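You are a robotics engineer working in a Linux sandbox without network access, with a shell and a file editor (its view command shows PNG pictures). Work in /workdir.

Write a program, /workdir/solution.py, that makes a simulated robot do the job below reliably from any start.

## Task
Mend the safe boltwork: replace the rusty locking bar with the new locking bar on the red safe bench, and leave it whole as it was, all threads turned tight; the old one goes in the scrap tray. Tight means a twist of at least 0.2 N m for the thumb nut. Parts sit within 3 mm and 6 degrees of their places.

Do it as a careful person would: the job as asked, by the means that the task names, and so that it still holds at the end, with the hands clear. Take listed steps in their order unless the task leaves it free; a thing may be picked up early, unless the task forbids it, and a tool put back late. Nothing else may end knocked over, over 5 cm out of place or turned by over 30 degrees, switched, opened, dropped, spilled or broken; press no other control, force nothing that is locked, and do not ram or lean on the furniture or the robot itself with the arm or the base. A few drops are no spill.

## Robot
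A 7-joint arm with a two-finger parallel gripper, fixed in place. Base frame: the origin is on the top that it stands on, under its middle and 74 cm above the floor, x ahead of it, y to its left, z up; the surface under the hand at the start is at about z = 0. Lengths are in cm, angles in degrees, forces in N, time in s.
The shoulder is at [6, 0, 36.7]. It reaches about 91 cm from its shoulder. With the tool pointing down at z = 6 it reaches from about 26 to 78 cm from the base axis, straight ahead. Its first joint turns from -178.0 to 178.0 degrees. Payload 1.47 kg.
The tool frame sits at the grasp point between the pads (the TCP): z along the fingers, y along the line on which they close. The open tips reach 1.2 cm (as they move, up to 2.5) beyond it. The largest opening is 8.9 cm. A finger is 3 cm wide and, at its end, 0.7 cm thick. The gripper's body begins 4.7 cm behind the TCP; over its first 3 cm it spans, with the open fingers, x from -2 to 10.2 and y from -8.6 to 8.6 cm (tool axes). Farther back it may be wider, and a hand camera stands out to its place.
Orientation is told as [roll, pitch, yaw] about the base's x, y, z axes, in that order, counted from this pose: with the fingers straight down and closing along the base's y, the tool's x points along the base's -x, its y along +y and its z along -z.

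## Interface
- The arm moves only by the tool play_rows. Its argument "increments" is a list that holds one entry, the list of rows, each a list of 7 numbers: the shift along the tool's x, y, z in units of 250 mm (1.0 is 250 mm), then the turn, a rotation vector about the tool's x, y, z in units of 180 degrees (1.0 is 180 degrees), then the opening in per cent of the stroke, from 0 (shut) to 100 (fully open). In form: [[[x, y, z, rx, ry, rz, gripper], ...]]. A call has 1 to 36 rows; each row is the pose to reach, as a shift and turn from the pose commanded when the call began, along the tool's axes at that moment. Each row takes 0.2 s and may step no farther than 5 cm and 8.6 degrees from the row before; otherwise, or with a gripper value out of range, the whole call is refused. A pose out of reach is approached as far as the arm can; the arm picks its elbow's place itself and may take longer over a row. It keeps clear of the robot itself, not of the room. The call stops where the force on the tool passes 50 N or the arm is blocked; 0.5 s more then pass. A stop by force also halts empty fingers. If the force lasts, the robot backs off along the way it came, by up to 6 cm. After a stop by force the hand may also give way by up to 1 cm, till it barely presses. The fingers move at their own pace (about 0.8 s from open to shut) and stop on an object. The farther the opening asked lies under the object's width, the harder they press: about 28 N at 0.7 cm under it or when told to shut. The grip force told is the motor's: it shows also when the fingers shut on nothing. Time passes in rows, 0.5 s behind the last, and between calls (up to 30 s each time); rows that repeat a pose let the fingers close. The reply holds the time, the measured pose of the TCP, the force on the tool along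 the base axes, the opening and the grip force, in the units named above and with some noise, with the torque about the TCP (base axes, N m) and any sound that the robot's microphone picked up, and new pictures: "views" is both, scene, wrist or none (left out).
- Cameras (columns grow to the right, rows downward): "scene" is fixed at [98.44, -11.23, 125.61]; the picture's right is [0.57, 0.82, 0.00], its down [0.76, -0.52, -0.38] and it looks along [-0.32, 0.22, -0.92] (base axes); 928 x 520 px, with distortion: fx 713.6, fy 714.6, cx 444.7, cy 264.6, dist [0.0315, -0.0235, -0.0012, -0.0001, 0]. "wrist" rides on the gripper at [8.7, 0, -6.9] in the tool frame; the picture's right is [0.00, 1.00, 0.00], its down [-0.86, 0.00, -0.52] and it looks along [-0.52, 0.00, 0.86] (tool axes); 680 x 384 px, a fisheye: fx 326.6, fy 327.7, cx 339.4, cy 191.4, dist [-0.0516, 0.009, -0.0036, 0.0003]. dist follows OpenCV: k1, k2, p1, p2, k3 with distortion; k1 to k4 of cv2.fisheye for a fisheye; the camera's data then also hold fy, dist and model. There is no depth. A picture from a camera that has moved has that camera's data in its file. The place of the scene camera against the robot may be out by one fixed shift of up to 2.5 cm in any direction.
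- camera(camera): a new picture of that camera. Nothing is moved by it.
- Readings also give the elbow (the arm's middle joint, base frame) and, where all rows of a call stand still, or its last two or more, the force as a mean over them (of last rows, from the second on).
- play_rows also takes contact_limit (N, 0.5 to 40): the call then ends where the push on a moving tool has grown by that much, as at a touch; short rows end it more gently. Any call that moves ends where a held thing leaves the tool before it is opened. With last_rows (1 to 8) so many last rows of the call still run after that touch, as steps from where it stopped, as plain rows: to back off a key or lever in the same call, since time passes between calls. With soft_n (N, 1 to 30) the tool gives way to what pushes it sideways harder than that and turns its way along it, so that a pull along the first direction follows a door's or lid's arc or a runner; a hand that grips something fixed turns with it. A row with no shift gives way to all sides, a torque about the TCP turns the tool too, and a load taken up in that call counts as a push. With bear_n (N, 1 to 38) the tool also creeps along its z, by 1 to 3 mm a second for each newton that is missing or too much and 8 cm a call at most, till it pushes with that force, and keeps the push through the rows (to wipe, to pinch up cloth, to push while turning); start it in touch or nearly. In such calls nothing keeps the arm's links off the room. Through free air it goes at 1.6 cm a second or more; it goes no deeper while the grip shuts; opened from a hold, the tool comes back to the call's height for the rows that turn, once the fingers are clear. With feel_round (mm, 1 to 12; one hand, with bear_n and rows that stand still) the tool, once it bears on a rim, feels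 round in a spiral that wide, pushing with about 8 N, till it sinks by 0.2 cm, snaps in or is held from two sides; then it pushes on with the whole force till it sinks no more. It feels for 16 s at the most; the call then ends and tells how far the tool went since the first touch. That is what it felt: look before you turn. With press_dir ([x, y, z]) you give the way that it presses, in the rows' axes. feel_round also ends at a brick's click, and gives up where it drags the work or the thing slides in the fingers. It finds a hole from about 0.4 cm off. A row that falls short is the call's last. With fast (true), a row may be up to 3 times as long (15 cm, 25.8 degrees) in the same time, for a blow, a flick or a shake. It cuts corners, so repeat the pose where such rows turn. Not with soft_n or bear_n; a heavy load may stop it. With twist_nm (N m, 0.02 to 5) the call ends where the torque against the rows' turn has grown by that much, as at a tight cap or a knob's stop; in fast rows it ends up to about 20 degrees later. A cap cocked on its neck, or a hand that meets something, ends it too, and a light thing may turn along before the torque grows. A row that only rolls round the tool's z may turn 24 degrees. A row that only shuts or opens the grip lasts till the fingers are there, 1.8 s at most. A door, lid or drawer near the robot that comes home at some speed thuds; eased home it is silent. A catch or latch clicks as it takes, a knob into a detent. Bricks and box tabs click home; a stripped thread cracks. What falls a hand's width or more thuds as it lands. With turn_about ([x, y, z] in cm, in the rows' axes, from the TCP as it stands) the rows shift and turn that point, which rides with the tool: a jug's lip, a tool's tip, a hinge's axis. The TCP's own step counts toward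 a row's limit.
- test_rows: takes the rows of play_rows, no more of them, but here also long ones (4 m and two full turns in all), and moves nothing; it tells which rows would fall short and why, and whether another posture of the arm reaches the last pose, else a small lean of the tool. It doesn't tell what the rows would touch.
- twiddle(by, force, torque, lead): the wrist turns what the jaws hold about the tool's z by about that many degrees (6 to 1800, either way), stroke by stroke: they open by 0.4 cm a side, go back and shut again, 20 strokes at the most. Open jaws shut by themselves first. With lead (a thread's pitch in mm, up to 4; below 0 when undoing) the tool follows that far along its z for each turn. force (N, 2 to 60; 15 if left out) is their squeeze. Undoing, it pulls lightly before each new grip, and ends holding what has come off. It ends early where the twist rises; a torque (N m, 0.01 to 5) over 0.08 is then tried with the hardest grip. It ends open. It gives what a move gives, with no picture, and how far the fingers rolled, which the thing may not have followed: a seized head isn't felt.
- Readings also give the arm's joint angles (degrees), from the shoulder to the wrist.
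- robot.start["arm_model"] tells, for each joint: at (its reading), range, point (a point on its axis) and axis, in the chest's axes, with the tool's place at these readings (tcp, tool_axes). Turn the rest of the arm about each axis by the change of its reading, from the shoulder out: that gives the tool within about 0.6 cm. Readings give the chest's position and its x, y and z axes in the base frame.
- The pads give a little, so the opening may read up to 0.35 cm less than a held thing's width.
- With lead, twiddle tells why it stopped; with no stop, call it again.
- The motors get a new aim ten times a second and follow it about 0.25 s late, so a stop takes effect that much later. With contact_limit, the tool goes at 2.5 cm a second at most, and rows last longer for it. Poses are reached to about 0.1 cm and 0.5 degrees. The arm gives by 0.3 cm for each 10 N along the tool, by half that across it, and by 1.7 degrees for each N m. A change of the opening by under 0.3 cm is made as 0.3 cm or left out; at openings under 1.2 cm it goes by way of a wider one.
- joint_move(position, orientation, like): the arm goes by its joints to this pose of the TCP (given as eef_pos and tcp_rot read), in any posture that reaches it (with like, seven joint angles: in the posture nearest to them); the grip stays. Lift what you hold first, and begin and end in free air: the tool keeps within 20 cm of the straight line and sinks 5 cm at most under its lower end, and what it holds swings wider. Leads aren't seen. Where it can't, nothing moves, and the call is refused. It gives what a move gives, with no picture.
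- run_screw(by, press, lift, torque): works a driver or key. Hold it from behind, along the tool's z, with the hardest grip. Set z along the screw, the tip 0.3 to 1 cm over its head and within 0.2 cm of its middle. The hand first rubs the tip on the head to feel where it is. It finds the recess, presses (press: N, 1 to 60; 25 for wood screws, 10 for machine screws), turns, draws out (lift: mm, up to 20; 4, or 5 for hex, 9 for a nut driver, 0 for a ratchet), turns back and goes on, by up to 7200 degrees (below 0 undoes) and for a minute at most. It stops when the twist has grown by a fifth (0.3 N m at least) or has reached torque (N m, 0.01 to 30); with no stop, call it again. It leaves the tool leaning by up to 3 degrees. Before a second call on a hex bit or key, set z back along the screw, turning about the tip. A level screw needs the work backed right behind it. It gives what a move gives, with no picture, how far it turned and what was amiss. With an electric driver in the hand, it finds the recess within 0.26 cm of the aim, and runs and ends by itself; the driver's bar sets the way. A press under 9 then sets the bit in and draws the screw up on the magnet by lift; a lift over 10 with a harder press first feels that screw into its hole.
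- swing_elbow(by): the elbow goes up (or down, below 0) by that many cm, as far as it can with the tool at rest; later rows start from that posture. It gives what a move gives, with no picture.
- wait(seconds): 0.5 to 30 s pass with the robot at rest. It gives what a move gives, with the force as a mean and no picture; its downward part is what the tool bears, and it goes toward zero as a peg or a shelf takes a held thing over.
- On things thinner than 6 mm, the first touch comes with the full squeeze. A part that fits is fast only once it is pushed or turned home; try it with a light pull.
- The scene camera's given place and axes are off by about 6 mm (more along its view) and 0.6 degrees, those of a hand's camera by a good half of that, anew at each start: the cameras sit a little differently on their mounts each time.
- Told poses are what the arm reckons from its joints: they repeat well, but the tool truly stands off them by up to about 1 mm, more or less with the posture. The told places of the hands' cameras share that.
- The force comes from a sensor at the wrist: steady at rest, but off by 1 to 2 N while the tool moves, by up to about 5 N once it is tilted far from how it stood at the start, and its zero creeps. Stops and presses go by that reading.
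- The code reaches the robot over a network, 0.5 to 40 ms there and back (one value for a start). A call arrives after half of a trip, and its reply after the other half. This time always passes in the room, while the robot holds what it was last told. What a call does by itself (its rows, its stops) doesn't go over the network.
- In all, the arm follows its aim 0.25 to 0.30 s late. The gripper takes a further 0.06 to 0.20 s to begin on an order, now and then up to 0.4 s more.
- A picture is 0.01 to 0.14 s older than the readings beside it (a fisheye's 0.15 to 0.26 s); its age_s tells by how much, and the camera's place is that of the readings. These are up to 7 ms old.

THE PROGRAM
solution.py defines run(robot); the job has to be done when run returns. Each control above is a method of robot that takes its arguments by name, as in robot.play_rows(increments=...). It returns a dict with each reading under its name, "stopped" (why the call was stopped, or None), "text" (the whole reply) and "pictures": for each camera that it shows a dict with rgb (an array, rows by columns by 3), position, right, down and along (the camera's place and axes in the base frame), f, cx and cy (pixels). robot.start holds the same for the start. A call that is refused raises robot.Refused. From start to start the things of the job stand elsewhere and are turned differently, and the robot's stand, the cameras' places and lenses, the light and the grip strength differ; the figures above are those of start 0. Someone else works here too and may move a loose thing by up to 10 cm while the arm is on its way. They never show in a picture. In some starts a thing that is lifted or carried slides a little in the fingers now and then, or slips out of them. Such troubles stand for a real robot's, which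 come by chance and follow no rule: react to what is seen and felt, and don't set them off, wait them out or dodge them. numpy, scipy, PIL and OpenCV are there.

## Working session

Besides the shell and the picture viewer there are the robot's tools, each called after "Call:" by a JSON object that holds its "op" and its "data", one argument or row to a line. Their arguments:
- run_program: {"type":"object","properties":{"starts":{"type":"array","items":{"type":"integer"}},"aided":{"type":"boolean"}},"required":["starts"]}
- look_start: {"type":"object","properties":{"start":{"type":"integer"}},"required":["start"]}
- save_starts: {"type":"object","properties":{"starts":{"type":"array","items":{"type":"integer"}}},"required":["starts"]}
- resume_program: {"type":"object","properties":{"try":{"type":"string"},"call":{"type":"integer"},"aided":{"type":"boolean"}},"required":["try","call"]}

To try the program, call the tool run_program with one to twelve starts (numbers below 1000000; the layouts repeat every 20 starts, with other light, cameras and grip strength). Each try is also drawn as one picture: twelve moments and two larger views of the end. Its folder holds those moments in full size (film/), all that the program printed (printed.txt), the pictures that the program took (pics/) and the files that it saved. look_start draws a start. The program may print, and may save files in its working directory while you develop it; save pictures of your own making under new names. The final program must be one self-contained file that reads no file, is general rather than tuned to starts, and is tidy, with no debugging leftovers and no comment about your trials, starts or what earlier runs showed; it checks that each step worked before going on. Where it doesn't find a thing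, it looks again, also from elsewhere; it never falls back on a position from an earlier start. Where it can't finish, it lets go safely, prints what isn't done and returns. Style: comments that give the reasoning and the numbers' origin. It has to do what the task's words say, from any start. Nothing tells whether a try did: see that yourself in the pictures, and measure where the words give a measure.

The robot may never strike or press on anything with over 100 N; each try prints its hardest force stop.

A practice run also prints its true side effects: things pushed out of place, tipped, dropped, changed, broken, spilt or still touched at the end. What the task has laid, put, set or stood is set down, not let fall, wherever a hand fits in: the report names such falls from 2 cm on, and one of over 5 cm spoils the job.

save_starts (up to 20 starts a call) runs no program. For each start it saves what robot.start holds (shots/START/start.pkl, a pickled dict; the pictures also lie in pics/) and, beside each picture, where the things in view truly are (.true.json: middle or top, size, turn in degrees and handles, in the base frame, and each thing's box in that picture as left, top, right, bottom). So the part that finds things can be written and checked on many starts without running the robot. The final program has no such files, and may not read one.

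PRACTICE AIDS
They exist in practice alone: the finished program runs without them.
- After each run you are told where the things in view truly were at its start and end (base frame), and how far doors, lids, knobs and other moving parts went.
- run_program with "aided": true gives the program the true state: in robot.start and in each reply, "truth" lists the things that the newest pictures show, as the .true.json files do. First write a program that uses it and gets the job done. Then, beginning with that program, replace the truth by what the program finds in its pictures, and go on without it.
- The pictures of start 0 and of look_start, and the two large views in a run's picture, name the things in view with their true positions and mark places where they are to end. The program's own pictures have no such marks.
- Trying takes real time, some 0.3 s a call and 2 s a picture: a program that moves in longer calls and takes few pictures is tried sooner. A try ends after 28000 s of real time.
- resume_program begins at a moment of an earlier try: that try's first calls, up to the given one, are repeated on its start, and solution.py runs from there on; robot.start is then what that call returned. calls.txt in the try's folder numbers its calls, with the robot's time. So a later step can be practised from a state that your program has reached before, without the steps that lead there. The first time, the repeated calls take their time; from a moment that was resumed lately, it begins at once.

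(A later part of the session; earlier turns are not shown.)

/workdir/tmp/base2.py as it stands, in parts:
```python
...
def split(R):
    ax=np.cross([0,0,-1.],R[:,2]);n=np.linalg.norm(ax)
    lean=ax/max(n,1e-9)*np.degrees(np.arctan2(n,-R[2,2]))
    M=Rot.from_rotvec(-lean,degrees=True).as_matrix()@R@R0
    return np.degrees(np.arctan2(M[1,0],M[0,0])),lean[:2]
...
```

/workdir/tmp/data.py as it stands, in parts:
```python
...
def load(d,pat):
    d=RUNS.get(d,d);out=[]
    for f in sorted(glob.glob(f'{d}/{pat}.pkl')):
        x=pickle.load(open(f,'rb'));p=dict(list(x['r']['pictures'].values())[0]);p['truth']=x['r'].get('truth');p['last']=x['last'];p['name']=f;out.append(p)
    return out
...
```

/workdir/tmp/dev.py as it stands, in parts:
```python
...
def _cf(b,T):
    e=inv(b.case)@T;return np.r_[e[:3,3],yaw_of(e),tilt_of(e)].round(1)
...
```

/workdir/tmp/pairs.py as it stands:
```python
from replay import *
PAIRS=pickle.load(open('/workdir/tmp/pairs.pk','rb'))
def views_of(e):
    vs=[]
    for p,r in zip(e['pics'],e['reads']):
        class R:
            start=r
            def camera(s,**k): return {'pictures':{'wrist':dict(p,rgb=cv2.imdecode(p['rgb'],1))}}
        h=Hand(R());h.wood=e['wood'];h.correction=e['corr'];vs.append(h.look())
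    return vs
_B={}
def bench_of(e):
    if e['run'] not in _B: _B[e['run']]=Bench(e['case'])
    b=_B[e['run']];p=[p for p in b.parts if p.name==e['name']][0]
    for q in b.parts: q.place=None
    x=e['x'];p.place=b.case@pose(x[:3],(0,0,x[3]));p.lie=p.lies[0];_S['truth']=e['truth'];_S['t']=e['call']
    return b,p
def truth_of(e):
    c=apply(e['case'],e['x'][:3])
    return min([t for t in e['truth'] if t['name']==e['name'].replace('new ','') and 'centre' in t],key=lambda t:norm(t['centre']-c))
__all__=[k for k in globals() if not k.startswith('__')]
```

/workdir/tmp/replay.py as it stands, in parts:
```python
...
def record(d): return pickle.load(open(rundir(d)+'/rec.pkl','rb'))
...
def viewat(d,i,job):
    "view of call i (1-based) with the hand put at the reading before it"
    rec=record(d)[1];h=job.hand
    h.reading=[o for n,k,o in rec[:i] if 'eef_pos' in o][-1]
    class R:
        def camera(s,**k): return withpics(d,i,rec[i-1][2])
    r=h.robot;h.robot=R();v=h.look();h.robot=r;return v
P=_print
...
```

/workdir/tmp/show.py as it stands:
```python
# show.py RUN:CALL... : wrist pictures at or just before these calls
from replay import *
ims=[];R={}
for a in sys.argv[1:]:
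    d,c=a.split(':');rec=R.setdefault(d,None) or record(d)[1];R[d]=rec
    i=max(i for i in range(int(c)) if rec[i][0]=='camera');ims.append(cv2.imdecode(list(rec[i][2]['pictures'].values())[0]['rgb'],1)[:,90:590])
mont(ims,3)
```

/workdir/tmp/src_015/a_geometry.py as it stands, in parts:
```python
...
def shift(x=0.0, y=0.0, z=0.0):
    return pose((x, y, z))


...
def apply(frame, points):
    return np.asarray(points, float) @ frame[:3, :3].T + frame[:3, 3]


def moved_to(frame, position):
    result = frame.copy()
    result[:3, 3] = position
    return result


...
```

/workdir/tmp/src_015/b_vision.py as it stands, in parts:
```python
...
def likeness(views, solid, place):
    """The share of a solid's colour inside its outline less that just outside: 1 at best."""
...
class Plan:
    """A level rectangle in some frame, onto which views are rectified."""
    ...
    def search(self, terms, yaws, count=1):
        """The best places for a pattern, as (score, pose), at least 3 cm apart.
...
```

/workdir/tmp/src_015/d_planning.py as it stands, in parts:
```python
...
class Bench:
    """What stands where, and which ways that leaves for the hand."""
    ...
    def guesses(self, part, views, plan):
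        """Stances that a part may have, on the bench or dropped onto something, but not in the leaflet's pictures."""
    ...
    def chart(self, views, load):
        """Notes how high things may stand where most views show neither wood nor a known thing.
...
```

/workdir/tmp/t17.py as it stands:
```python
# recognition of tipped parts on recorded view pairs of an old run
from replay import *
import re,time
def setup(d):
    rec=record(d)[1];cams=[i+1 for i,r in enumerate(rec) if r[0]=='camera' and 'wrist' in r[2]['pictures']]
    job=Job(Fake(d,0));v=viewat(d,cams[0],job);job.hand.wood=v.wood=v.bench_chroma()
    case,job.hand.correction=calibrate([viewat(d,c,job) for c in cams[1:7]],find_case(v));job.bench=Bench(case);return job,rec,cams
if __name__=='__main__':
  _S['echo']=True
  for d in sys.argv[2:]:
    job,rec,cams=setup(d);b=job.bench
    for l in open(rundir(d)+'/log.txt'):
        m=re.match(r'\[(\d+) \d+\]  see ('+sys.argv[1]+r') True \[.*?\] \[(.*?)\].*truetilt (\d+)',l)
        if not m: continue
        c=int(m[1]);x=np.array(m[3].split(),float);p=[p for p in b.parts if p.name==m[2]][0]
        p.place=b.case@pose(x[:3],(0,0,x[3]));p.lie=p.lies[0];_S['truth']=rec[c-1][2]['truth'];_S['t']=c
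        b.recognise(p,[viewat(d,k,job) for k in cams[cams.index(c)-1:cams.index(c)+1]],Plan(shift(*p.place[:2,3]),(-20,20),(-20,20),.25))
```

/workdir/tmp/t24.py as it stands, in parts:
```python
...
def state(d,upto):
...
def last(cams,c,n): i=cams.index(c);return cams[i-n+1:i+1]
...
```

Call:
{"op": "run_program", "data": {
  "starts": [34,40,44,49,52,56],
  "aided": true
}}

```text
start 34: the program ran to its end; ended at 2358 s after 865 calls; force stops 0; side effects: none; picture: runs/015_start34/film.png
truly, at the start (base frame, cm): locking bar middle [34.1, 41.2, 6.9], turned 45.0 degrees; locking bar middle [44.9, 37.1, 1.7], turned -161.0 degrees; locking bar middle [27.0, 48.2, 6.9], turned 45.0 degrees; bolt carrier middle [25.6, 39.8, 7.6], turned 45.0 degrees; guide strap middle [32.8, 47.0, 7.6], turned 45.0 degrees; thumb nut middle [34.6, 45.2, 8.8], turned 45.0 degrees; thumb nut middle [31.0, 48.7, 8.8], turned 45.0 degrees; rusty locking bar middle [30.5, 44.7, 6.9], turned 45.0 degrees; scrap tray top [38.2, 59.7, 0.4], turned 6.0 degrees; motor block middle [56.6, 35.4, 1.1], turned 31.0 degrees
truly, at the end (base frame, cm): locking bar middle [34.1, 41.2, 6.9], turned 45.0 degrees; locking bar middle [30.6, 44.7, 6.9], turned 45.0 degrees; locking bar middle [27.0, 48.2, 6.9], turned 45.0 degrees; bolt carrier middle [25.7, 39.7, 7.6], turned 45.0 degrees; guide strap middle [32.8, 47.0, 7.6], turned -135.0 degrees; thumb nut middle [34.6, 45.2, 8.8], turned -171.0 degrees; thumb nut middle [31.0, 48.7, 8.8], turned 37.0 degrees; rusty locking bar middle [38.2, 59.8, 2.1], turned 21.0 degrees; scrap tray top [38.2, 59.7, 0.4], turned 6.0 degrees; scrap tray middle [38.2, 59.7, 1.2], turned 6.0 degrees; leaflet middle [2.1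, 65.4, 13.3], turned 50.0 degrees; motor block middle [56.6, 35.4, 1.1], turned 31.0 degrees
[864] The boltwork is mended.

start 40: the program ran to its end; ended at 2251 s after 793 calls; force stops 0; side effects: none; picture: runs/015_start40/film.png
truly, at the start (base frame, cm): locking bar middle [62.4, 12.9, 6.9], turned 45.0 degrees; locking bar middle [65.5, 4.4, 1.7], turned 65.0 degrees; locking bar middle [55.3, 20.0, 6.9], turned 45.0 degrees; bolt carrier middle [53.9, 11.5, 7.6], turned 45.0 degrees; guide strap middle [61.1, 18.7, 7.6], turned 45.0 degrees; thumb nut middle [62.9, 16.9, 8.8], turned 45.0 degrees; thumb nut middle [59.3, 20.5, 8.8], turned 45.0 degrees; rusty locking bar middle [58.8, 16.4, 6.9], turned 45.0 degrees; scrap tray top [65.9, 28.6, 0.4], turned -106.0 degrees; leaflet middle [32.9, 32.2, 13.3], turned 38.0 degrees
truly, at the end (base frame, cm): locking bar middle [62.3, 12.9, 6.9], turned 45.0 degrees; locking bar middle [58.8, 16.4, 6.9], turned 45.0 degrees; locking bar middle [55.3, 20.0, 6.9], turned 45.0 degrees; bolt carrier middle [53.8, 11.4, 7.6], turned 45.0 degrees; guide strap middle [61.2, 18.7, 7.6], turned 45.0 degrees; thumb nut middle [62.9, 16.9, 8.8], turned 86.0 degrees; thumb nut middle [59.3, 20.5, 8.8], turned -114.0 degrees; rusty locking bar middle [66.0, 28.7, 2.1], turned 60.0 degrees; scrap tray top [65.9, 28.6, 0.4], turned -106.0 degrees; scrap tray middle [65.9, 28.6, 1.2], turned -106.0 degrees; leaflet middle [32.9, 32.2, 13.3], turned 38.0 degrees; motor block middle [84.8, 7.1, 1.1], turned 31.0 degrees
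[792] The boltwork is mended.

start 44: the program ran to its end; ended at 1609 s after 452 calls; force stops 0; side effects: none; picture: runs/015_start44/film.png
truly, at the start (base frame, cm): locking bar middle [55.3, 20.0, 6.9], turned 45.0 degrees; locking bar middle [71.2, 22.1, 1.7], turned 100.0 degrees; locking bar middle [48.2, 27.0, 6.9], turned 45.0 degrees; bolt carrier middle [46.8, 18.6, 7.6], turned 45.0 degrees; guide strap middle [54.0, 25.8, 7.6], turned 45.0 degrees; thumb nut middle [55.8, 24.0, 8.8], turned 45.0 degrees; thumb nut middle [52.2, 27.5, 8.8], turned 45.0 degrees; rusty locking bar middle [51.8, 23.5, 6.9], turned 45.0 degrees; scrap tray top [54.6, 37.8, 0.4], turned -121.0 degrees
truly, at the end (base frame, cm): locking bar middle [55.3, 20.0, 6.9], turned 45.0 degrees; locking bar middle [51.7, 23.5, 6.9], turned 45.0 degrees; locking bar middle [48.2, 27.0, 6.9], turned 45.0 degrees; bolt carrier middle [46.8, 18.5, 7.6], turned 46.0 degrees; guide strap middle [54.1, 25.8, 7.6], turned 45.0 degrees; thumb nut middle [55.8, 24.0, 8.8], turned -147.0 degrees; thumb nut middle [52.2, 27.5, 8.8], turned 154.0 degrees; rusty locking bar middle [54.7, 37.8, 2.1], turned 44.0 degrees; scrap tray top [54.6, 37.8, 0.4], turned -121.0 degrees; scrap tray middle [54.6, 37.8, 1.2], turned -121.0 degrees; leaflet middle [24.5, 47.8, 13.3], turned 42.0 degrees; motor block middle [77.8, 14.2, 1.1], turned 31.0 degrees
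[451] The boltwork is mended.

start 49: the program ran to its end; ended at 1797 s after 540 calls; force stops 0; side effects: none; picture: runs/015_start49/film.png
truly, at the start (base frame, cm): locking bar middle [53.2, 15.0, 6.9], turned 0.0 degrees; locking bar middle [51.8, 33.9, 1.7], turned 151.0 degrees; locking bar middle [53.2, 25.0, 6.9], turned 0.0 degrees; bolt carrier middle [46.3, 20.0, 7.6], turned 0.0 degrees; guide strap middle [56.4, 20.0, 7.6], turned 0.0 degrees; thumb nut middle [56.4, 17.5, 8.8], turned 0.0 degrees; thumb nut middle [56.4, 22.5, 8.8], turned 0.0 degrees; rusty locking bar middle [53.2, 20.0, 6.9], turned 0.0 degrees; scrap tray top [72.7, 23.4, 0.4], turned -160.0 degrees; leaflet middle [46.7, 52.4, 13.3], turned 3.0 degrees
truly, at the end (base frame, cm): locking bar middle [53.2, 15.0, 6.9], turned 0.0 degrees; locking bar middle [53.3, 20.0, 6.9], turned 0.0 degrees; locking bar middle [53.2, 25.0, 6.9], turned 0.0 degrees; bolt carrier middle [46.3, 20.0, 7.6], turned 0.0 degrees; guide strap middle [56.5, 20.0, 7.6], turned 0.0 degrees; thumb nut middle [56.4, 17.5, 8.8], turned 178.0 degrees; thumb nut middle [56.4, 22.5, 8.8], turned 173.0 degrees; rusty locking bar middle [72.3, 24.6, 2.1], turned 20.0 degrees; scrap tray top [72.7, 23.4, 0.4], turned -160.0 degrees; scrap tray middle [72.7, 23.4, 1.2], turned -160.0 degrees; motor block middle [65.0, -5.0, 1.1], turned -14.0 degrees; leaflet middle [46.7, 52.4, 13.3], turned 3.0 degrees
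[539] The boltwork is mended.

start 52: the program ran to its end; ended at 1610 s after 460 calls; force stops 0; side effects: none; picture: runs/015_start52/film.png
truly, at the start (base frame, cm): locking bar middle [25.0, 53.2, 6.9], turned 90.0 degrees; locking bar middle [34.3, 76.7, 1.7], turned 76.0 degrees; locking bar middle [15.0, 53.2, 6.9], turned 90.0 degrees; bolt carrier middle [20.0, 46.3, 7.6], turned 90.0 degrees; guide strap middle [20.0, 56.4, 7.6], turned 90.0 degrees; thumb nut middle [22.5, 56.4, 8.8], turned 90.0 degrees; thumb nut middle [17.5, 56.4, 8.8], turned 90.0 degrees; rusty locking bar middle [20.0, 53.2, 6.9], turned 90.0 degrees; scrap tray top [9.4, 69.2, 0.4], turned -21.0 degrees; leaflet middle [-13.7, 65.5, 13.3], turned 94.0 degrees
truly, at the end (base frame, cm): locking bar middle [25.0, 53.2, 6.9], turned 90.0 degrees; locking bar middle [20.0, 53.2, 6.9], turned 89.0 degrees; locking bar middle [15.0, 53.2, 6.9], turned 90.0 degrees; bolt carrier middle [19.9, 46.3, 7.6], turned 90.0 degrees; guide strap middle [20.0, 56.5, 7.6], turned 90.0 degrees; thumb nut middle [22.5, 56.4, 8.8], turned 75.0 degrees; thumb nut middle [17.5, 56.4, 8.8], turned 43.0 degrees; rusty locking bar middle [9.4, 69.3, 2.1], turned 144.0 degrees; scrap tray top [9.4, 69.2, 0.4], turned -21.0 degrees; scrap tray middle [9.4, 69.2, 1.2], turned -21.0 degrees; leaflet middle [-13.7, 65.5, 13.3], turned 94.0 degrees
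[459] The boltwork is mended.

start 56: the program ran to its end; ended at 2575 s after 1145 calls; force stops 0; side effects: none; picture: runs/015_start56/film.png
truly, at the start (base frame, cm): locking bar middle [62.4, 12.9, 6.9], turned 45.0 degrees; locking bar middle [80.0, 21.3, 1.9], turned -94.0 degrees; locking bar middle [55.3, 20.0, 6.9], turned 45.0 degrees; bolt carrier middle [53.9, 11.5, 7.6], turned 45.0 degrees; guide strap middle [61.1, 18.7, 7.6], turned 45.0 degrees; thumb nut middle [62.9, 16.9, 8.8], turned 45.0 degrees; thumb nut middle [59.3, 20.5, 8.8], turned 45.0 degrees; rusty locking bar middle [58.8, 16.4, 6.9], turned 45.0 degrees; scrap tray top [63.7, 29.7, 0.4], turned 73.0 degrees; leaflet middle [35.2, 39.2, 13.3], turned 51.0 degrees; scrap tray middle [63.7, 29.7, 1.2], turned 73.0 degrees
truly, at the end (base frame, cm): 
[1144] Stopped because the bolt carrier is nowhere to be seen. Not done: refitting the bolt carrier; refitting the guide strap; tightenin
```

```bash
cd /workdir && cat tmp/drops.py | head -30; for s in 34 40 44 49 52 56; do echo == $s; grep -E 'INJECT|##|STOP|HEARD|OUT OF' runs/015_start$s/log.txt | cut -c1-140; done
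```

```text
import sys,glob,re
for f in sorted(glob.glob('/workdir/runs/'+sys.argv[1]+'/log.txt')):
    print(f.split('/')[-2]);L=open(f).read().split('\n');last=None
    for i,l in enumerate(L):
        m=re.search(r'INJECT (.*?) \[',l)
        if m:
            s=[x for x in L[i+1:i+14] if ' see '+m[1] in x or ' survey '+m[1] in x][:1]
            s=re.sub(r'.*'+m[1],'',s[0]) if s else ''
            s=re.sub(r'(/\d) \S+/\d( \S+/\d)?',r'\1',s)
            print(re.sub(' +',' ',l.replace('INJECT','')+' ->'+s).replace('truetilt','tt').replace('locking ','').replace('True ','')[:150])
        elif ('##' in l and 'left the fingers' not in l) or 'STOP' in l or 'SLID' in l:
            t=l.split('] ',1)[1]
            if t!=last: print('     ',l[:110].replace('Trying again:',''))
            last=t
== 34
[46 269] INJECT thumb nut [ 9.8 -4.8  7.8] 0.0
[46 269] ## Trying again: the thumb nut has left the fingers.
[80 509] INJECT thumb nut [8.  2.4 7.9] 0.0
[80 509] ## Trying again: the thumb nut has left the fingers.
[113 574] INJECT guide strap [ -4.7 -11.2  11.3] 0.0
[113 574] ## Trying again: the guide strap has left the fingers.
[141 626] INJECT bolt carrier [-12.1  -5.1  12.4] 0.0
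[141 626] ## Trying again: the bolt carrier has left the fingers.
[221 780] ## Trying again: the bolt carrier is nowhere to be seen.
[310 955] ## Trying again: the bolt carrier is nowhere to be seen.
[396 1126] ## Trying again: the bolt carrier is nowhere to be seen.
[475 1290] ## Trying again: the bolt carrier is nowhere to be seen.
[607 1543] STOP play_rows stopped in row 6: the held thing left the tool 0.0 [33.61, 27.8, 10.94]
[607 1543] ## Trying again: the bolt carrier has left the fingers.
[683 1693] INJECT thumb nut [ 7.2 -8.5  9.1] 0.0
[683 1693] ## Trying again: the thumb nut has left the fingers.
[737 1808] STOP play_rows stopped in row 12: it sank and bears again, or is held from two sides 2.4 [34.47, 45.19, 11.47]
[760 2008] ## Trying again: the thumb nut is tight before it is down.
[864 2356] ## The boltwork is mended.
== 40
[81 510] INJECT thumb nut [  4.5 -15.    5.7] 0.0
[81 510] ## Trying again: the thumb nut has left the fingers.
[135 617] INJECT bolt carrier [-24.5 -10.4  10.6] 0.0
[135 617] ## Trying again: the bolt carrier has left the fingers.
[199 741] INJECT new locking bar [  4.5 -16.    8.9] 0.0
[199 741] ## Trying again: the new locking bar has left the fingers.
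[220 787] ## Trying again: the hand was stopped short of its aim.
[244 830] ## Trying again: the fingers missed the new locking bar.
[320 974] INJECT bolt carrier [-15.7 -16.4   5.5] 0.0
[320 974] ## Trying again: the bolt carrier has left the fingers.
[371 1081] INJECT guide strap [ 0.   0.  13.1] 0.0
[371 1081] ## Trying again: the guide strap has left the fingers.
[396 1127] ## Trying again: the guide strap can't be put in its place from this grip.
[437 1208] ## Trying again: the guide strap can't be put in its place from this grip.
[506 1341] INJECT thumb nut [ 9.1 -6.2  7.3] 0.0
[506 1341] ## Trying again: the thumb nut has left the fingers.
[575 1617] STOP play_rows stopped in row 5: the held thing left the tool 0.0 [70.83, 10.65, 5.63]
[575 1617] ## Trying again: the thumb nut has left the fingers.
[590 1647] ## Trying again: the fingers missed the thumb nut.
[792 2248] ## The boltwork is mended.
== 44
[41 253] ## Trying again: turning the thumb nut ended early: it turns too hard, or the strokes slip, at about 0.47 N m.
[58 359] INJECT thumb nut [ -1.7 -17.7   6.6] 0.0
[58 359] ## Trying again: the thumb nut has left the fingers.
[114 676] INJECT guide strap [-10.5 -21.    6.3] 0.0
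[114 676] ## Trying again: the guide strap has left the fingers.
[198 831] ## Trying again: the new locking bar is no longer where it was.
[224 889] INJECT new locking bar [8.2 0.1 8.7] 0.0
[224 889] ## Trying again: the new locking bar has left the fingers.
[451 1607] ## The boltwork is mended.
== 49
[46 309] ## Trying again: turning the thumb nut ended early: it turns too hard, or the strokes slip, at about 0.40 N m.
[62 423] INJECT thumb nut [ 8.9 -8.8  7.3] 0.0
[62 423] ## Trying again: the thumb nut has left the fingers.
[125 701] INJECT guide strap [ -5.8 -18.    5.4] 0.0
[125 701] ## Trying again: the guide strap has left the fingers.
[213 868] INJECT new locking bar [-3.8 15.2  4.9] 0.0
[213 868] ## Trying again: the new locking bar has left the fingers.
[412 1408] INJECT thumb nut [ 10.1 -11.1   6.8] 0.0
[412 1408] ## Trying again: the thumb nut has left the fingers.
[539 1794] ## The boltwork is mended.
== 52
[45 244] INJECT thumb nut [  6.2 -17.2   6.7] 0.0
[45 244] ## Trying again: the thumb nut has left the fingers.
[82 483] INJECT thumb nut [  7.5 -17.1   6.7] 0.0
[82 483] ## Trying again: the thumb nut has left the fingers.
[138 595] INJECT bolt carrier [-25.2 -18.9   7.4] 0.0
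[138 595] ## Trying again: the bolt carrier has left the fingers.
[169 656] INJECT rusty locking bar [-3.5  0.  11.3] 0.0
[169 656] ## Trying again: the rusty locking bar has left the fingers.
[228 773] INJECT new locking bar [ 17.1 -10.2   7. ] 0.0
[228 773] ## Trying again: the new locking bar has left the fingers.
[284 889] INJECT bolt carrier [-23.3 -16.6   4.6] 0.0
[284 889] ## Trying again: the bolt carrier has left the fingers.
[349 1013] STOP play_rows stopped in row 9: the held thing left the tool 0.0 [22.49, 65.4, 6.58]
[349 1013] ## Trying again: the thumb nut has left the fingers.
[459 1608] ## The boltwork is mended.
== 56
[48 254] INJECT thumb nut [  9.  -17.    6.7] 0.0
[48 254] ## Trying again: the thumb nut has left the fingers.
[85 499] HEARD thud
[85 499] INJECT thumb nut [6.8 2.5 9.9] 0.0
[85 499] ## Trying again: the thumb nut has left the fingers.
[195 718] INJECT rusty locking bar [-3.5 -0.  11.2] 0.0
[195 718] ## Trying again: the rusty locking bar has left the fingers.
[258 847] INJECT new locking bar [ 8.3 -0.1 12.4] 0.0
[258 847] ## Trying again: the new locking bar has left the fingers.
[310 954] ## Trying again: the new bar didn't go down into its slot.
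[401 1138] ## Trying again: the fingers missed the bolt carrier.
[424 1189] INJECT bolt carrier [-16.   -2.   12.2] 0.0
[424 1189] ## Trying again: the bolt carrier has left the fingers.
[512 1356] ## Trying again: the bolt carrier is nowhere to be seen.
[601 1527] ## Trying again: the bolt carrier is nowhere to be seen.
[690 1699] ## Trying again: the bolt carrier is nowhere to be seen.
[780 1872] ## Trying again: the bolt carrier is nowhere to be seen.
[872 2046] ## Trying again: the bolt carrier is nowhere to be seen.
[963 2225] ## Trying again: the bolt carrier is nowhere to be seen.
[1054 2399] ## Trying again: the bolt carrier is nowhere to be seen.
[1144 2571] ## Trying again: the bolt carrier is nowhere to be seen.
[1144 2571] ## Stopped because the bolt carrier is nowhere to be seen. Not done: refitting the bolt carrier; refitting the guide strap; tigh
```

```bash
cd /workdir && cat > tmp/lg.sh <<'E'
#!/bin/bash
# lg.sh RUN FROM TO [regex]
awk -v a=$2 -v b=$3 '{c=substr($1,2)+0; if(c>=a&&c<=b) print}' /workdir/runs/$1/log.txt | grep -E "${4:-.}" | sed -E 's/ +/ /g; s/locking //; s/truetilt/tt/; s/\[ /[/g' | cut -c1-170
E
chmod +x tmp/lg.sh; tmp/lg.sh 015_start34 105 175 'strap|carrier'; echo ...; tmp/lg.sh 015_start34 475 540 carrier; echo ...; tmp/lg.sh 015_start34 680 865 'nut|twiddle|press|STOP'
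```

```text
[109 564] check guide strap 1.36 0.08
[113 574] INJECT guide strap [-4.7 -11.2 11.3] 0.0
[113 574] ## Trying again: the guide strap has left the fingers.
[118 583] see guide strap False 0.13(0.11)/0 0.0
[124 596] seek guide strap True 1.41(1.39)/0 [-0.6 -19.5 -0. -139.2 0. ] err [0.02 0.08 -0.05] yaw -180 tt 180 0.4
[128 604] see guide strap True 1.58(1.56)/0 [-0.7 -19.5 -0. -139.2 0. ] err [-0.03 0.01 -0.05] yaw -180 tt 180 0.1
[132 610] see bolt carrier True 1.30(1.28)/0 [-7.7 0. 7.1 -0.2 0. ] err [-0.02 -0.03 -0.07] yaw 0 tt 0 0.0
[132 610] grip bolt carrier 2.0 [-2.9 0. 2.6] lean 0 [0.06 3.4 ] 0.0
[137 617] check bolt carrier 1.32 0.07
[141 626] INJECT bolt carrier [-12.1 -5.1 12.4] 0.0
[141 626] ## Trying again: the bolt carrier has left the fingers.
[146 634] see bolt carrier False 0.17(0.15)/0 0.0
[152 646] seek bolt carrier False 0.64(0.62)/0 0.2
[161 661] survey guide strap True 1.39(1.37)/0 [-0.6 -19.5 -0. -139.1 0. ] err [0.07 0.08 -0.05] yaw -180 tt 180 0.1
[161 661] survey bolt carrier False 0.72(0.70)/0 0.1
[161 661] survey bolt carrier False 0.72(0.70)/0 0.2
[165 672] see bolt carrier False 0.16(0.14)/0 0.0
[171 684] seek bolt carrier False 0.63(0.61)/0 0.2
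...
[475 1290] seek bolt carrier True 1.41(1.39)/0 [-8.3 -1.7 8.4 -0.1 11.6] err [-0.04 0.01 -0.02] yaw 0 tt 11 0.3
[475 1290] ## Trying again: the bolt carrier is nowhere to be seen.
[485 1307] survey bolt carrier True 1.35(1.33)/0 [-8.3 -1.8 8.5 -0. 12.4] err [0.01 -0.03 0. ] yaw 0 tt 11 0.1
[489 1318] see bolt carrier True 1.45(1.43)/0 [-8.2 -1.7 8.4 -0.3 11.5] err [0.01 0. -0.02] yaw 0 tt 11 0.1
[489 1318] grip bolt carrier 2.2 [-0. 4.7 2.6] lean 12 [0.23 3.6 ] 0.0
[494 1324] check bolt carrier 1.37 0.16
[501 1337] held bolt carrier [-0.09 0.03 -0.01] turn -0.81 err [0.1 -0.08 -0.01] yaw 0 tt 1
[503 1343] lower bolt carrier 0.03 [-12. -24. 0. -13.9 0. ]
[515 1364] survey bolt carrier True 1.31(1.29)/0 [-11.9 -24. -0. -13.8 0. ] err [0.12 0.02 -0.05] yaw 1 tt 0 0.1
[519 1375] see bolt carrier True 1.62(1.60)/0 [-12.1 -23.9 -0. -14. 0. ] err [-0.05 -0.01 -0.05] yaw 0 tt 0 0.1
...
[683 1693] INJECT thumb nut [7.2 -8.5 9.1] 0.0
[683 1693] ## Trying again: the thumb nut has left the fingers.
[688 1703] see thumb nut False -0.04(0.07)/1 -0.04(0.06)/0 -0.36(0.06)/2 0.2
[696 1718] seek thumb nut True 1.08(1.08)/1 0.98(0.98)/2 0.70(0.98)/0 [16.3 -12.8 1.2 -1.7 90. ] 2.0
[700 1727] see thumb nut True 1.23(1.23)/1 0.94(0.94)/2 0.66(0.94)/0 [16.4 -12.9 1.2 1.7 90. ] 0.2
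[700 1727] grip thumb nut 2.5 [-1.6 0. 1. ] lean 0 [0. 3.9] 0.0
[705 1737] check thumb nut 1.43 0.03
[712 1750] held thumb nut [0. 0. -0.] turn 0.0 
[714 1753] lower thumb nut 0.19 [9. -15. 0.9 -0.9 45. ]
[721 1769] see thumb nut True 1.44(1.42)/0 1.14(1.44)/2 1.05(1.14)/1 [8.5 -14.9 -0. -1.3 0. ] 0.2
[721 1769] grip thumb nut 2.6 [0. 0. 2.8] lean 0 [0. 4.] 0.6
[725 1777] check thumb nut 1.36 0.06
[733 1791] held thumb nut [0. 0. -0.] turn -0.0 
[735 1794] lower thumb nut 0.41 [0. -2.5 8.7 -0. 0. ]
[736 1798] pressed [0.1 -2.5 9.1 0.1 0.3]
[737 1808] STOP play_rows stopped in row 12: it sank and bears again, or is held from two sides 2.4 [34.47, 45.19, 11.47]
[737 1808] pressed [-0.1 -2.5 8.6 -1. 0.6]
[743 1818] see thumb nut True 1.31(1.29)/0 [-0. -2.5 8.7 -1.2 0. ] 0.0
[748 1889] twiddle 1090.0 11.0 3.79 None
[751 1952] twiddle 900.0 10.84 3.72 None
[754 2000] twiddle 363.0 10.61 3.6 the twist at the wrist rose to the torque asked for
[760 2008] see thumb nut True 1.25(1.23)/0 [-0.2 -2.5 7.8 -1.3 0. ] err [-0.16 -0.06 -0.13] yaw -146 tt 0 0.1
[760 2008] ## Trying again: the thumb nut is tight before it is down.
[768 2019] survey thumb nut False 1.04(1.02)/0 0.1
[768 2019] survey thumb nut True 1.04(1.02)/0 [-0.1 -2.5 7.9 -1.4 0. ] err [-0.1 0.02 -0.04] yaw -146 tt 0 0.1
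[768 2019] survey thumb nut True 1.13(1.13)/1 0.96(0.96)/2 0.68(0.96)/0 [9.2 -2.7 1.2 -104.7 90. ] err [-0.04 0.12 0.08] yaw 89 tt 90 0.5
[773 2028] see thumb nut True 1.26(1.24)/0 [-0.1 -2.5 8. -1.3 0. ] err [-0.07 -0.05 0.03] yaw -146 tt 0 0.1
[777 2047] twiddle 21.0 10.72 3.92 the twist at the wrist rose to the torque asked for
[783 2055] see thumb nut True 1.25(1.23)/0 [-0.1 -2.5 7.9 -1.1 0. ] err [-0.11 -0.02 -0.05] yaw -145 tt 0 0.1
[787 2062] see thumb nut True 1.14(1.14)/1 0.92(0.92)/2 0.65(0.93)/0 [9.2 -2.6 1.2 -104.6 90. ] err [-0.07 0.17 0.08] yaw 89 tt 90 0.3
[787 2062] grip thumb nut 2.5 [-2.4 -0. 1. ] lean 20 [1.34 3.9 ] 0.1
[791 2070] check thumb nut 1.2 0.14
[799 2087] held thumb nut SLID [0.48 0. 0.01] turn -4.5 err [0.51 0.07 -0.21] yaw 153 tt 35
[805 2101] held thumb nut SLID [0.58 0. 0.18] turn -22.5 err [-0.4 0.5 -0.39] yaw 154 tt 29
[811 2115] held thumb nut [0.58 0. 0.18] turn -22.5 err [0.68 0.08 -0.24] yaw 154 tt 34
[813 2119] lower thumb nut 0.25 [4.5 -15. 0.1 134. 11.9]
[820 2133] see thumb nut True 1.43(1.41)/0 1.12(1.42)/2 1.07(1.15)/1 [4.5 -14.9 -0. 134. 0. ] err [-0.05 0.02 0. ] yaw 156 tt 0 0.4
[820 2133] grip thumb nut 2.6 [0. -0. 2.8] lean 0 [0. 4.] 0.7
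[824 2142] check thumb nut 1.42 0.08
[832 2156] held thumb nut [0. -0. 0.] turn 0.0 err [-0.08 0.03 -0.06] yaw 22 tt 0
[834 2160] lower thumb nut -0.03 [0. 2.5 8.7 30. 0. ]
[840 2170] see thumb nut True 1.33(1.31)/0 [-0.1 2.5 8.7 30.1 0. ] err [-0.02 0.02 0.07] yaw 22 tt 0 0.1
[845 2241] twiddle 1090.0 11.11 3.92 None
[848 2306] twiddle 900.0 10.74 3.6 None
[851 2332] twiddle 146.0 10.67 3.6 the twist at the wrist rose to the torque asked for
[856 2342] see thumb nut True 1.28(1.26)/0 [-0.1 2.5 8. 29.9 0. ] err [-0.04 0. 0.02] yaw 38 tt 0 0.0
```

```bash
cd /workdir && tmp/lg.sh 015_start56 255 450 'carrier|new|pinch|press' ; python3 - <<'E'
import sys;sys.path.insert(0,'/workdir/tmp')
from replay import *
for d in ['015_start34','015_start56']:
    rec=record(d)[1];P([i+1 for i,r in enumerate(rec) if r[0]=='camera' and (140<i<165 or 422<i<450)])
E
```

```text
[258 847] INJECT new bar [8.3 -0.1 12.4] 0.0
[258 847] ## Trying again: the new bar has left the fingers.
[263 857] see new bar False 0.18(0.16)/0 0.16(0.16)/2 0.16(0.16)/1 0.2
[270 871] seek new bar True 1.03(1.03)/2 1.02(1.02)/1 0.85(0.83)/0 [10.2 -2.4 2.4 -115. 93.6] 2.4
[274 881] see new bar False 1.02(1.02)/2 1.00(1.00)/1 0.76(1.04)/0 0.2
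[281 895] seek new bar True 0.99(0.99)/2 0.95(0.95)/1 0.74(0.74)/0 [10.2 -2.4 2.6 -115.5 95.7] 3.5
[281 895] grip new bar 2.0 [-1.5 -2.1 0. ] lean 7 [0.75 3.4 ] 0.8
[286 908] check new bar 1.17 0.25
[294 925] held new bar SLID [-0.01 0. 0.18] turn -1.5 
[299 932] held new bar [-0.01 0. 0.18] turn -1.5 
[301 937] lower new bar 1.37 [-2.9 0. 6.2 -0. 90. ]
[302 940] pressed [-2.8 0. 7.3 0.4 90.1]
[307 947] held new bar [-0.01 0. 0.18] turn -1.5 
[309 951] lower new bar 1.07 [-2.5 0. 6.2 -0. 90. ]
[310 954] pressed [-2.4 0. 7.1 -0.2 89.9]
[310 954] ## Trying again: the new bar didn't go down into its slot.
[318 972] held new bar [-0.01 0. 0.18] turn -1.5 
[320 977] lower new bar 1.0 [-21. -28.5 1. 30. 90. ]
[321 977] held new bar [-0.01 0. 0.18] turn -1.5 
[333 999] survey bolt carrier True 1.11(1.09)/0 [-28.4 -19.5 0. -62. 0. ] 0.1
[333 999] survey new bar True 1.05(1.05)/1 1.01(1.01)/2 1.00(1.03)/0 [-21.7 -27.6 1. 30.7 90. ] 0.3
[337 1009] see new bar True 1.14(1.14)/1 1.08(1.08)/2 0.93(0.91)/0 [-21.6 -27.7 1.1 30.6 88.4] 0.2
[337 1009] grip new bar 2.0 [-0.3 1.7 -0. ] lean 3 [0.3 3.4] 0.0
[341 1018] check new bar 1.05 0.16
[350 1038] held new bar [0. -0. -0.] turn 0.0 
[352 1043] lower new bar 0.26 [-2.9 0. 6.2 -0. 90. ]
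[353 1046] pressed [-2.9 0. 6.3 -0.1 89.9]
[377 1093] pinch (7.9, 0) True
[386 1111] pinch (7.45, 90) True
[392 1120] see bolt carrier True 1.48(1.46)/0 [-28.4 -19.6 0. -62.3 0. ] 0.1
[392 1120] grip bolt carrier 2.0 [-2.9 0. 2.6] lean 0 [0. 3.4] 0.0
[397 1129] check bolt carrier 1.48 0.03
[401 1138] ## Trying again: the fingers missed the bolt carrier.
[406 1148] see bolt carrier False 0.06(0.04)/0 0.1
[412 1161] seek bolt carrier True 1.42(1.40)/0 [-33.2 -10.9 0. -61.8 0. ] 0.5
[416 1169] see bolt carrier True 1.48(1.46)/0 [-33.2 -10.9 0. -61.9 0. ] 0.1
[416 1169] grip bolt carrier 2.0 [-2.9 0. 2.6] lean 0 [0. 3.4] 0.0
[420 1177] check bolt carrier 1.49 0.03
[424 1189] INJECT bolt carrier [-16. -2. 12.2] 0.0
[424 1189] ## Trying again: the bolt carrier has left the fingers.
[433 1201] survey bolt carrier False 0.49(0.47)/0 0.0
[433 1201] survey bolt carrier False 0.71(0.69)/0 0.2
[437 1210] see bolt carrier False 0.24(0.22)/0 0.0
[443 1223] seek bolt carrier False 0.59(0.57)/0 0.3
[144, 146, 148, 150, 152, 155, 157, 159, 161, 163, 165, 425, 427, 429, 431, 433, 435, 438, 440, 442, 445, 447, 449]
[146, 153, 155, 157, 159, 164, 427, 429, 431, 433, 435, 437, 439, 441, 443, 446, 448, 450]
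```

```bash
cd /workdir && python3 tmp/show.py 015_start34:144 015_start34:148 015_start34:150 015_start56:435 015_start56:439 015_start56:441
```

```text
(no output)
```

View /workdir/tmp/m.png

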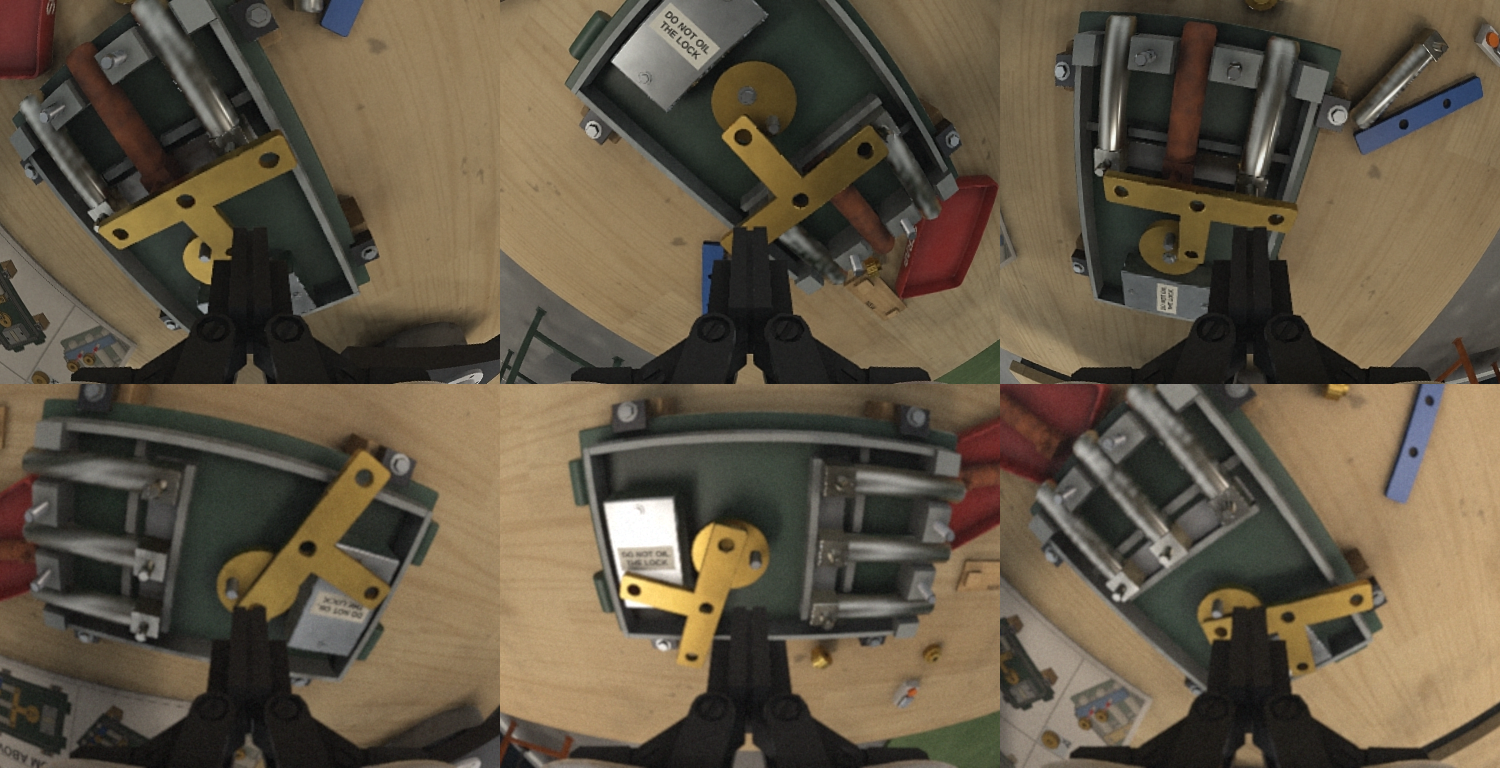

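```bash
cd /workdir && cat > tmp/mkseek.py <<'E'
# collects every search of the given runs (same code needed) with the bench state before it
from replay import *
import os
out=pickle.load(open('/workdir/tmp/seek.pk','rb')) if os.path.exists('/workdir/tmp/seek.pk') else []
from t24 import state,last
for d in sys.argv[1:]:
  for dd in sorted(glob.glob('/workdir/runs/'+d)):
    d=dd.split('/')[-1];out=[e for e in out if e['run']!=d];lastc={}
    for l in open(dd+'/log.txt'):
        import re
        m=re.match(r'\[(\d+) \d+\]  seek ([a-z ]+) (True|False)',l)
        if not m: continue
        c=int(m[1])
        if c-lastc.get(m[2],-99)<25: lastc[m[2]]=c;continue
        lastc[m[2]]=c
        job,rec,cams=state(d,c-1);b=job.bench
        sv=[int(x[1:].split()[0]) for x in open(dd+'/log.txt') if ' survey' in x][0]
        j0,_,_=state(d,sv);j0.bench.chart([viewat(d,k,job) for k in last(cams,sv,4)],None)
        ks=last(cams,c,5)
        out.append(dict(run=d,call=c,name=m[2],case=b.case,wood=job.hand.wood,corr=job.hand.correction,clutter=j0.bench.clutter,
            places=[(p.place,[p.lie is x for x in p.lies].index(True)) for p in b.parts],pics=[rec[k-1][2]['pictures']['wrist'] for k in ks],
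            reads=[{a:v for a,v in [o for n,_,o in rec[:k] if 'eef_pos' in o][-1].items() if a!='pictures'} for k in ks],truth=rec[c-1][2].get('truth'),log=l.strip()))
        P(d,c,m[2],m[3])
pickle.dump(out,open('/workdir/tmp/seek.pk','wb'))
E
python3 tmp/mkseek.py '015_*' | tr '\n' ';'
cat > tmp/t26.py <<'E'
from pairs import *
import time
SEEK=pickle.load(open('/workdir/tmp/seek.pk','rb'))
def seek_of(e):
    b=Bench(e['case']);b.clutter=e['clutter']
    for p,(pl,li) in zip(b.parts,e['places']): p.place,p.lie=pl,p.lies[li]
    vs=views_of(e);aim=apply(vs[0].told,(0,0,16))
    ps=[p for p in b.parts if p.name==e['name']]
    p=min(ps,key=lambda p:likeness(vs,p.solid,p.place)) if len(ps)>1 else ps[0]
    p.place=moved_to(p.place,aim);return b,p,vs,Plan(shift(*aim[:2]),(-20,20),(-20,20),.25)
if __name__=='__main__':
  _S['echo']=True
  for e in SEEK:
    if not e['name'].startswith(sys.argv[1]): continue
    b,p,vs,plan=seek_of(e);_S['truth']=e['truth'];_S['t']=e['call'];P(e['run'],end=' ')
    b.search(p,vs,plan)
    if len(sys.argv)>2: P([_cf(b,g) for g in b.guesses(p,vs,plan)])
E
python3 tmp/t26.py bolt v
```

```text
015_start34 59 thumb nut True;015_start34 95 thumb nut True;015_start34 124 guide strap True;015_start34 152 bolt carrier False;015_start34 240 bolt carrier False;015_start34 328 bolt carrier False;015_start34 415 bolt carrier False;015_start34 618 bolt carrier True;015_start34 696 thumb nut True;015_start40 93 thumb nut True;015_start40 146 bolt carrier True;015_start40 210 new locking bar True;015_start40 333 bolt carrier True;015_start40 384 guide strap True;015_start40 431 guide strap True;015_start40 518 thumb nut True;015_start44 127 guide strap True;015_start44 211 new locking bar True;015_start49 137 guide strap True;015_start49 226 new locking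 bar True;015_start49 425 thumb nut True;015_start49 491 thumb nut True;015_start52 58 thumb nut True;015_start52 95 thumb nut True;015_start52 149 bolt carrier True;015_start52 185 rusty locking bar True;015_start52 239 new locking bar True;015_start52 362 thumb nut True;015_start56 60 thumb nut True;015_start56 98 thumb nut True;015_start56 212 rusty locking bar True;015_start56 270 new locking bar True;015_start56 412 bolt carrier True;015_start56 443 bolt carrier False;015_start56 530 bolt carrier False;015_start56 619 bolt carrier False;015_start56 709 bolt carrier False;015_start56 799 bolt carrier False;015_start56 891 bolt carrier False;015_start56 982 bolt carrier False;015_start56 1074 bolt carrier False;015_start34 [0 152]  seek bolt carrier False 0.76(0.74)/0 0.3
[array([-8. , -1.2,  8.7, 20.9, 66.7]), array([ -8.9,  -3.4,   7.3, -98.9,  65.4]), array([  -8. ,   -1.2,    8.3, -174.2,   70.9])]
015_start34 [0 240]  seek bolt carrier False 0.62(0.60)/0 0.2
[array([-8.1, -1.8,  8.8,  5.2, 59.9]), array([  -9.1,   -2.1,    6.6, -105.4,   66.8]), array([-8.1, -2.9,  8.8, -2.6, 66. ])]
015_start34 [0 328]  seek bolt carrier False 0.61(0.59)/0 0.3
[array([-8. , -1.2,  8.9, 24.6, 67.7]), array([  -9. ,   -3.1,    7. , -105.3,   62.2]), array([-8.1, -3. ,  9. , -4.8, 71.4])]
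015_start34 [0 415]  seek bolt carrier False 0.74(0.72)/0 0.3
[array([-8. , -1.3,  8.5, 19.8, 63. ]), array([  -8.9,   -3.5,    7.4, -101.2,   64.5]), array([  -8. ,   -1.2,    8.3, -168.6,   71.3])]
015_start34 [0 618]  seek bolt carrier True 1.58(1.56)/0 [-11.  -18.1  -0.   -8.5   0. ] err [-0.    0.03 -0.05] yaw -0 truetilt 0 0.5
[array([-11. , -18. ,  -0. ,  -9.3,   0. ]), array([-11.5, -21. ,  -0. , 170.7,   0. ]), array([-10.4, -15. ,  -0. , 170.7,   0. ]), array([-11. , -18.1,   0.1,  -9.5,   2.2]), array([-10.5, -17.9,   0.8, 148.7,  72.4]), array([-11. , -16.8,   1.1,  -6. ,  72.8])]
015_start40 [0 146]  seek bolt carrier True 1.52(1.50)/0 [-17.4 -14.1   0.  126.6   0. ]  0.5
[array([-17.6, -14.2,   0. , 128.9,   0. ]), array([-19.9, -16.2,   0. , -51.1,   0. ]), array([-16.7, -17.2,   0. , -99.1,   0. ]), array([-16.8, -13.9,   1.1, 125.9,  79.1]), array([-17.5, -14.2,   0.3, 126.5,   3.6]), array([-15.8, -13.7,   1.2, 123. ,  76.2])]
015_start40 [0 333]  seek bolt carrier True 1.55(1.53)/0 [-17.3 -14.2   0.  126.7   0. ] err [ 0.03 -0.03 -0.05] yaw -0 truetilt 180 0.5
[array([-17.4, -14.4,   0. , 128.9,   0. ]), array([-19.7, -16.3,   0. , -51.1,   0. ]), array([-16.5, -17.4,   0. , -99.1,   0. ]), array([-17.2, -14.3,   0.3, 125.9,   3.5]), array([-16.3, -14.1,   1.1, 124.9,  66.5]), array([-17.9, -15.2,   0.9, 102.6,  69.8])]
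015_start52 [0 149]  seek bolt carrier True 1.49(1.47)/0 [-20.9 -18.4   0.  -37.1   0. ] err [ 0.    0.07 -0.05] yaw -1 truetilt 0 0.5
[array([-20.8, -18.3,   0. , -35.5,   0. ]), array([-19.1, -15.8,   0. , 144.5,   0. ]), array([-22.8, -20.8,   0. , 144.5,   0. ]), array([-20.9, -18.4,   0.4, -37.9,   3.9]), array([-21.5, -18.7,   0.9, -54.2,  70.9]), array([-20.3, -17.9,   0.9, 122.1,  68.7])]
015_start56 [0 412]  seek bolt carrier True 1.42(1.40)/0 [-33.2 -10.9   0.  -61.8   0. ]  0.5
[array([-33.2, -11. ,   0. , -62.8,   0. ]), array([-30.4,  -9.5,   0. , 117.2,   0. ]), array([-36. , -12.4,   0. , 117.2,   0. ]), array([-32.7, -11.3,   1.1, 119.7,  81.6]), array([-33. , -11. ,   0.4, -59.5,   4.8]), array([ -33.4,  -12.1,    4.1, -147. ,   84.8])]
015_start56 [0 443]  seek bolt carrier False 0.56(0.54)/0 0.3
[array([-17.3,  -4.7,   5.8,  90.2,  55.3]), array([-16.1,  -4.2,   8.6, -68.1,  76.6]), array([-16. ,  -4.2,   7.5,  64.2,  60.8])]
015_start56 [0 530]  seek bolt carrier False 0.66(0.64)/0 0.2
[array([-17.8,  -4.3,   5.5,  97.2,  58.4]), array([-15.9,  -3.6,   7.3,  66.6,  58. ]), array([-16.6,  -3.8,   6.1, -13.6,  58.3])]
015_start56 [0 619]  seek bolt carrier False 0.45(0.43)/0 0.3
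[array([ -1.9, -19.2,   0. ,  45.2,   0. ]), array([-17.3,  -4.7,   5.7,  93.3,  56.7]), array([-15.8,  -3.3,   7.4,  65.1,  58. ]), array([-18.3,  -5.2,   4.8, 109.6,  52.7])]
015_start56 [0 709]  seek bolt carrier False 0.67(0.65)/0 0.3
[array([-17.4,  -4.7,   5.4,  87.1,  56.6]), array([-16.2,  -4.2,   8.3, -71.4,  77.7]), array([-16.9,  -4. ,   6.2, -13.8,  57.1])]
015_start56 [0 799]  seek bolt carrier False 0.54(0.52)/0 0.3
[array([ -1.8, -19.2,   0. ,  45.2,   0. ]), array([-17.2,  -4.4,   5.9,  91.1,  57.2]), array([-16.7,  -3.2,   6.5, -12. ,  68.6]), array([-15.7,  -3.6,   7.4,  64.1,  61.2])]
015_start56 [0 891]  seek bolt carrier False 0.67(0.65)/0 0.3
[array([ -2. , -19.2,   0. ,  45.2,   0. ]), array([-17.2,  -4.7,   5.8,  88.3,  56.7]), array([-16.9,  -3.9,   6.1,  93.3,  59.1]), array([-16.9,  -4. ,   6. , -17. ,  59.4])]
015_start56 [0 982]  seek bolt carrier False 0.50(0.48)/0 0.2
[array([-17.4,  -4.7,   5.7,  92.6,  55.5]), array([-15.7,  -3.5,   7.5,  64.4,  57.5]), array([-16.4,  -3.8,   8.8, -77.7,  83. ])]
015_start56 [0 1074]  seek bolt carrier False 0.55(0.53)/0 0.3
[array([-17.9,  -4.8,   5.1,  95.1,  56.6]), array([-15.9,  -4.5,   8.7, -72.5,  74. ]), array([-16. ,  -4.2,   7.3,  61.4,  58.2])]
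```

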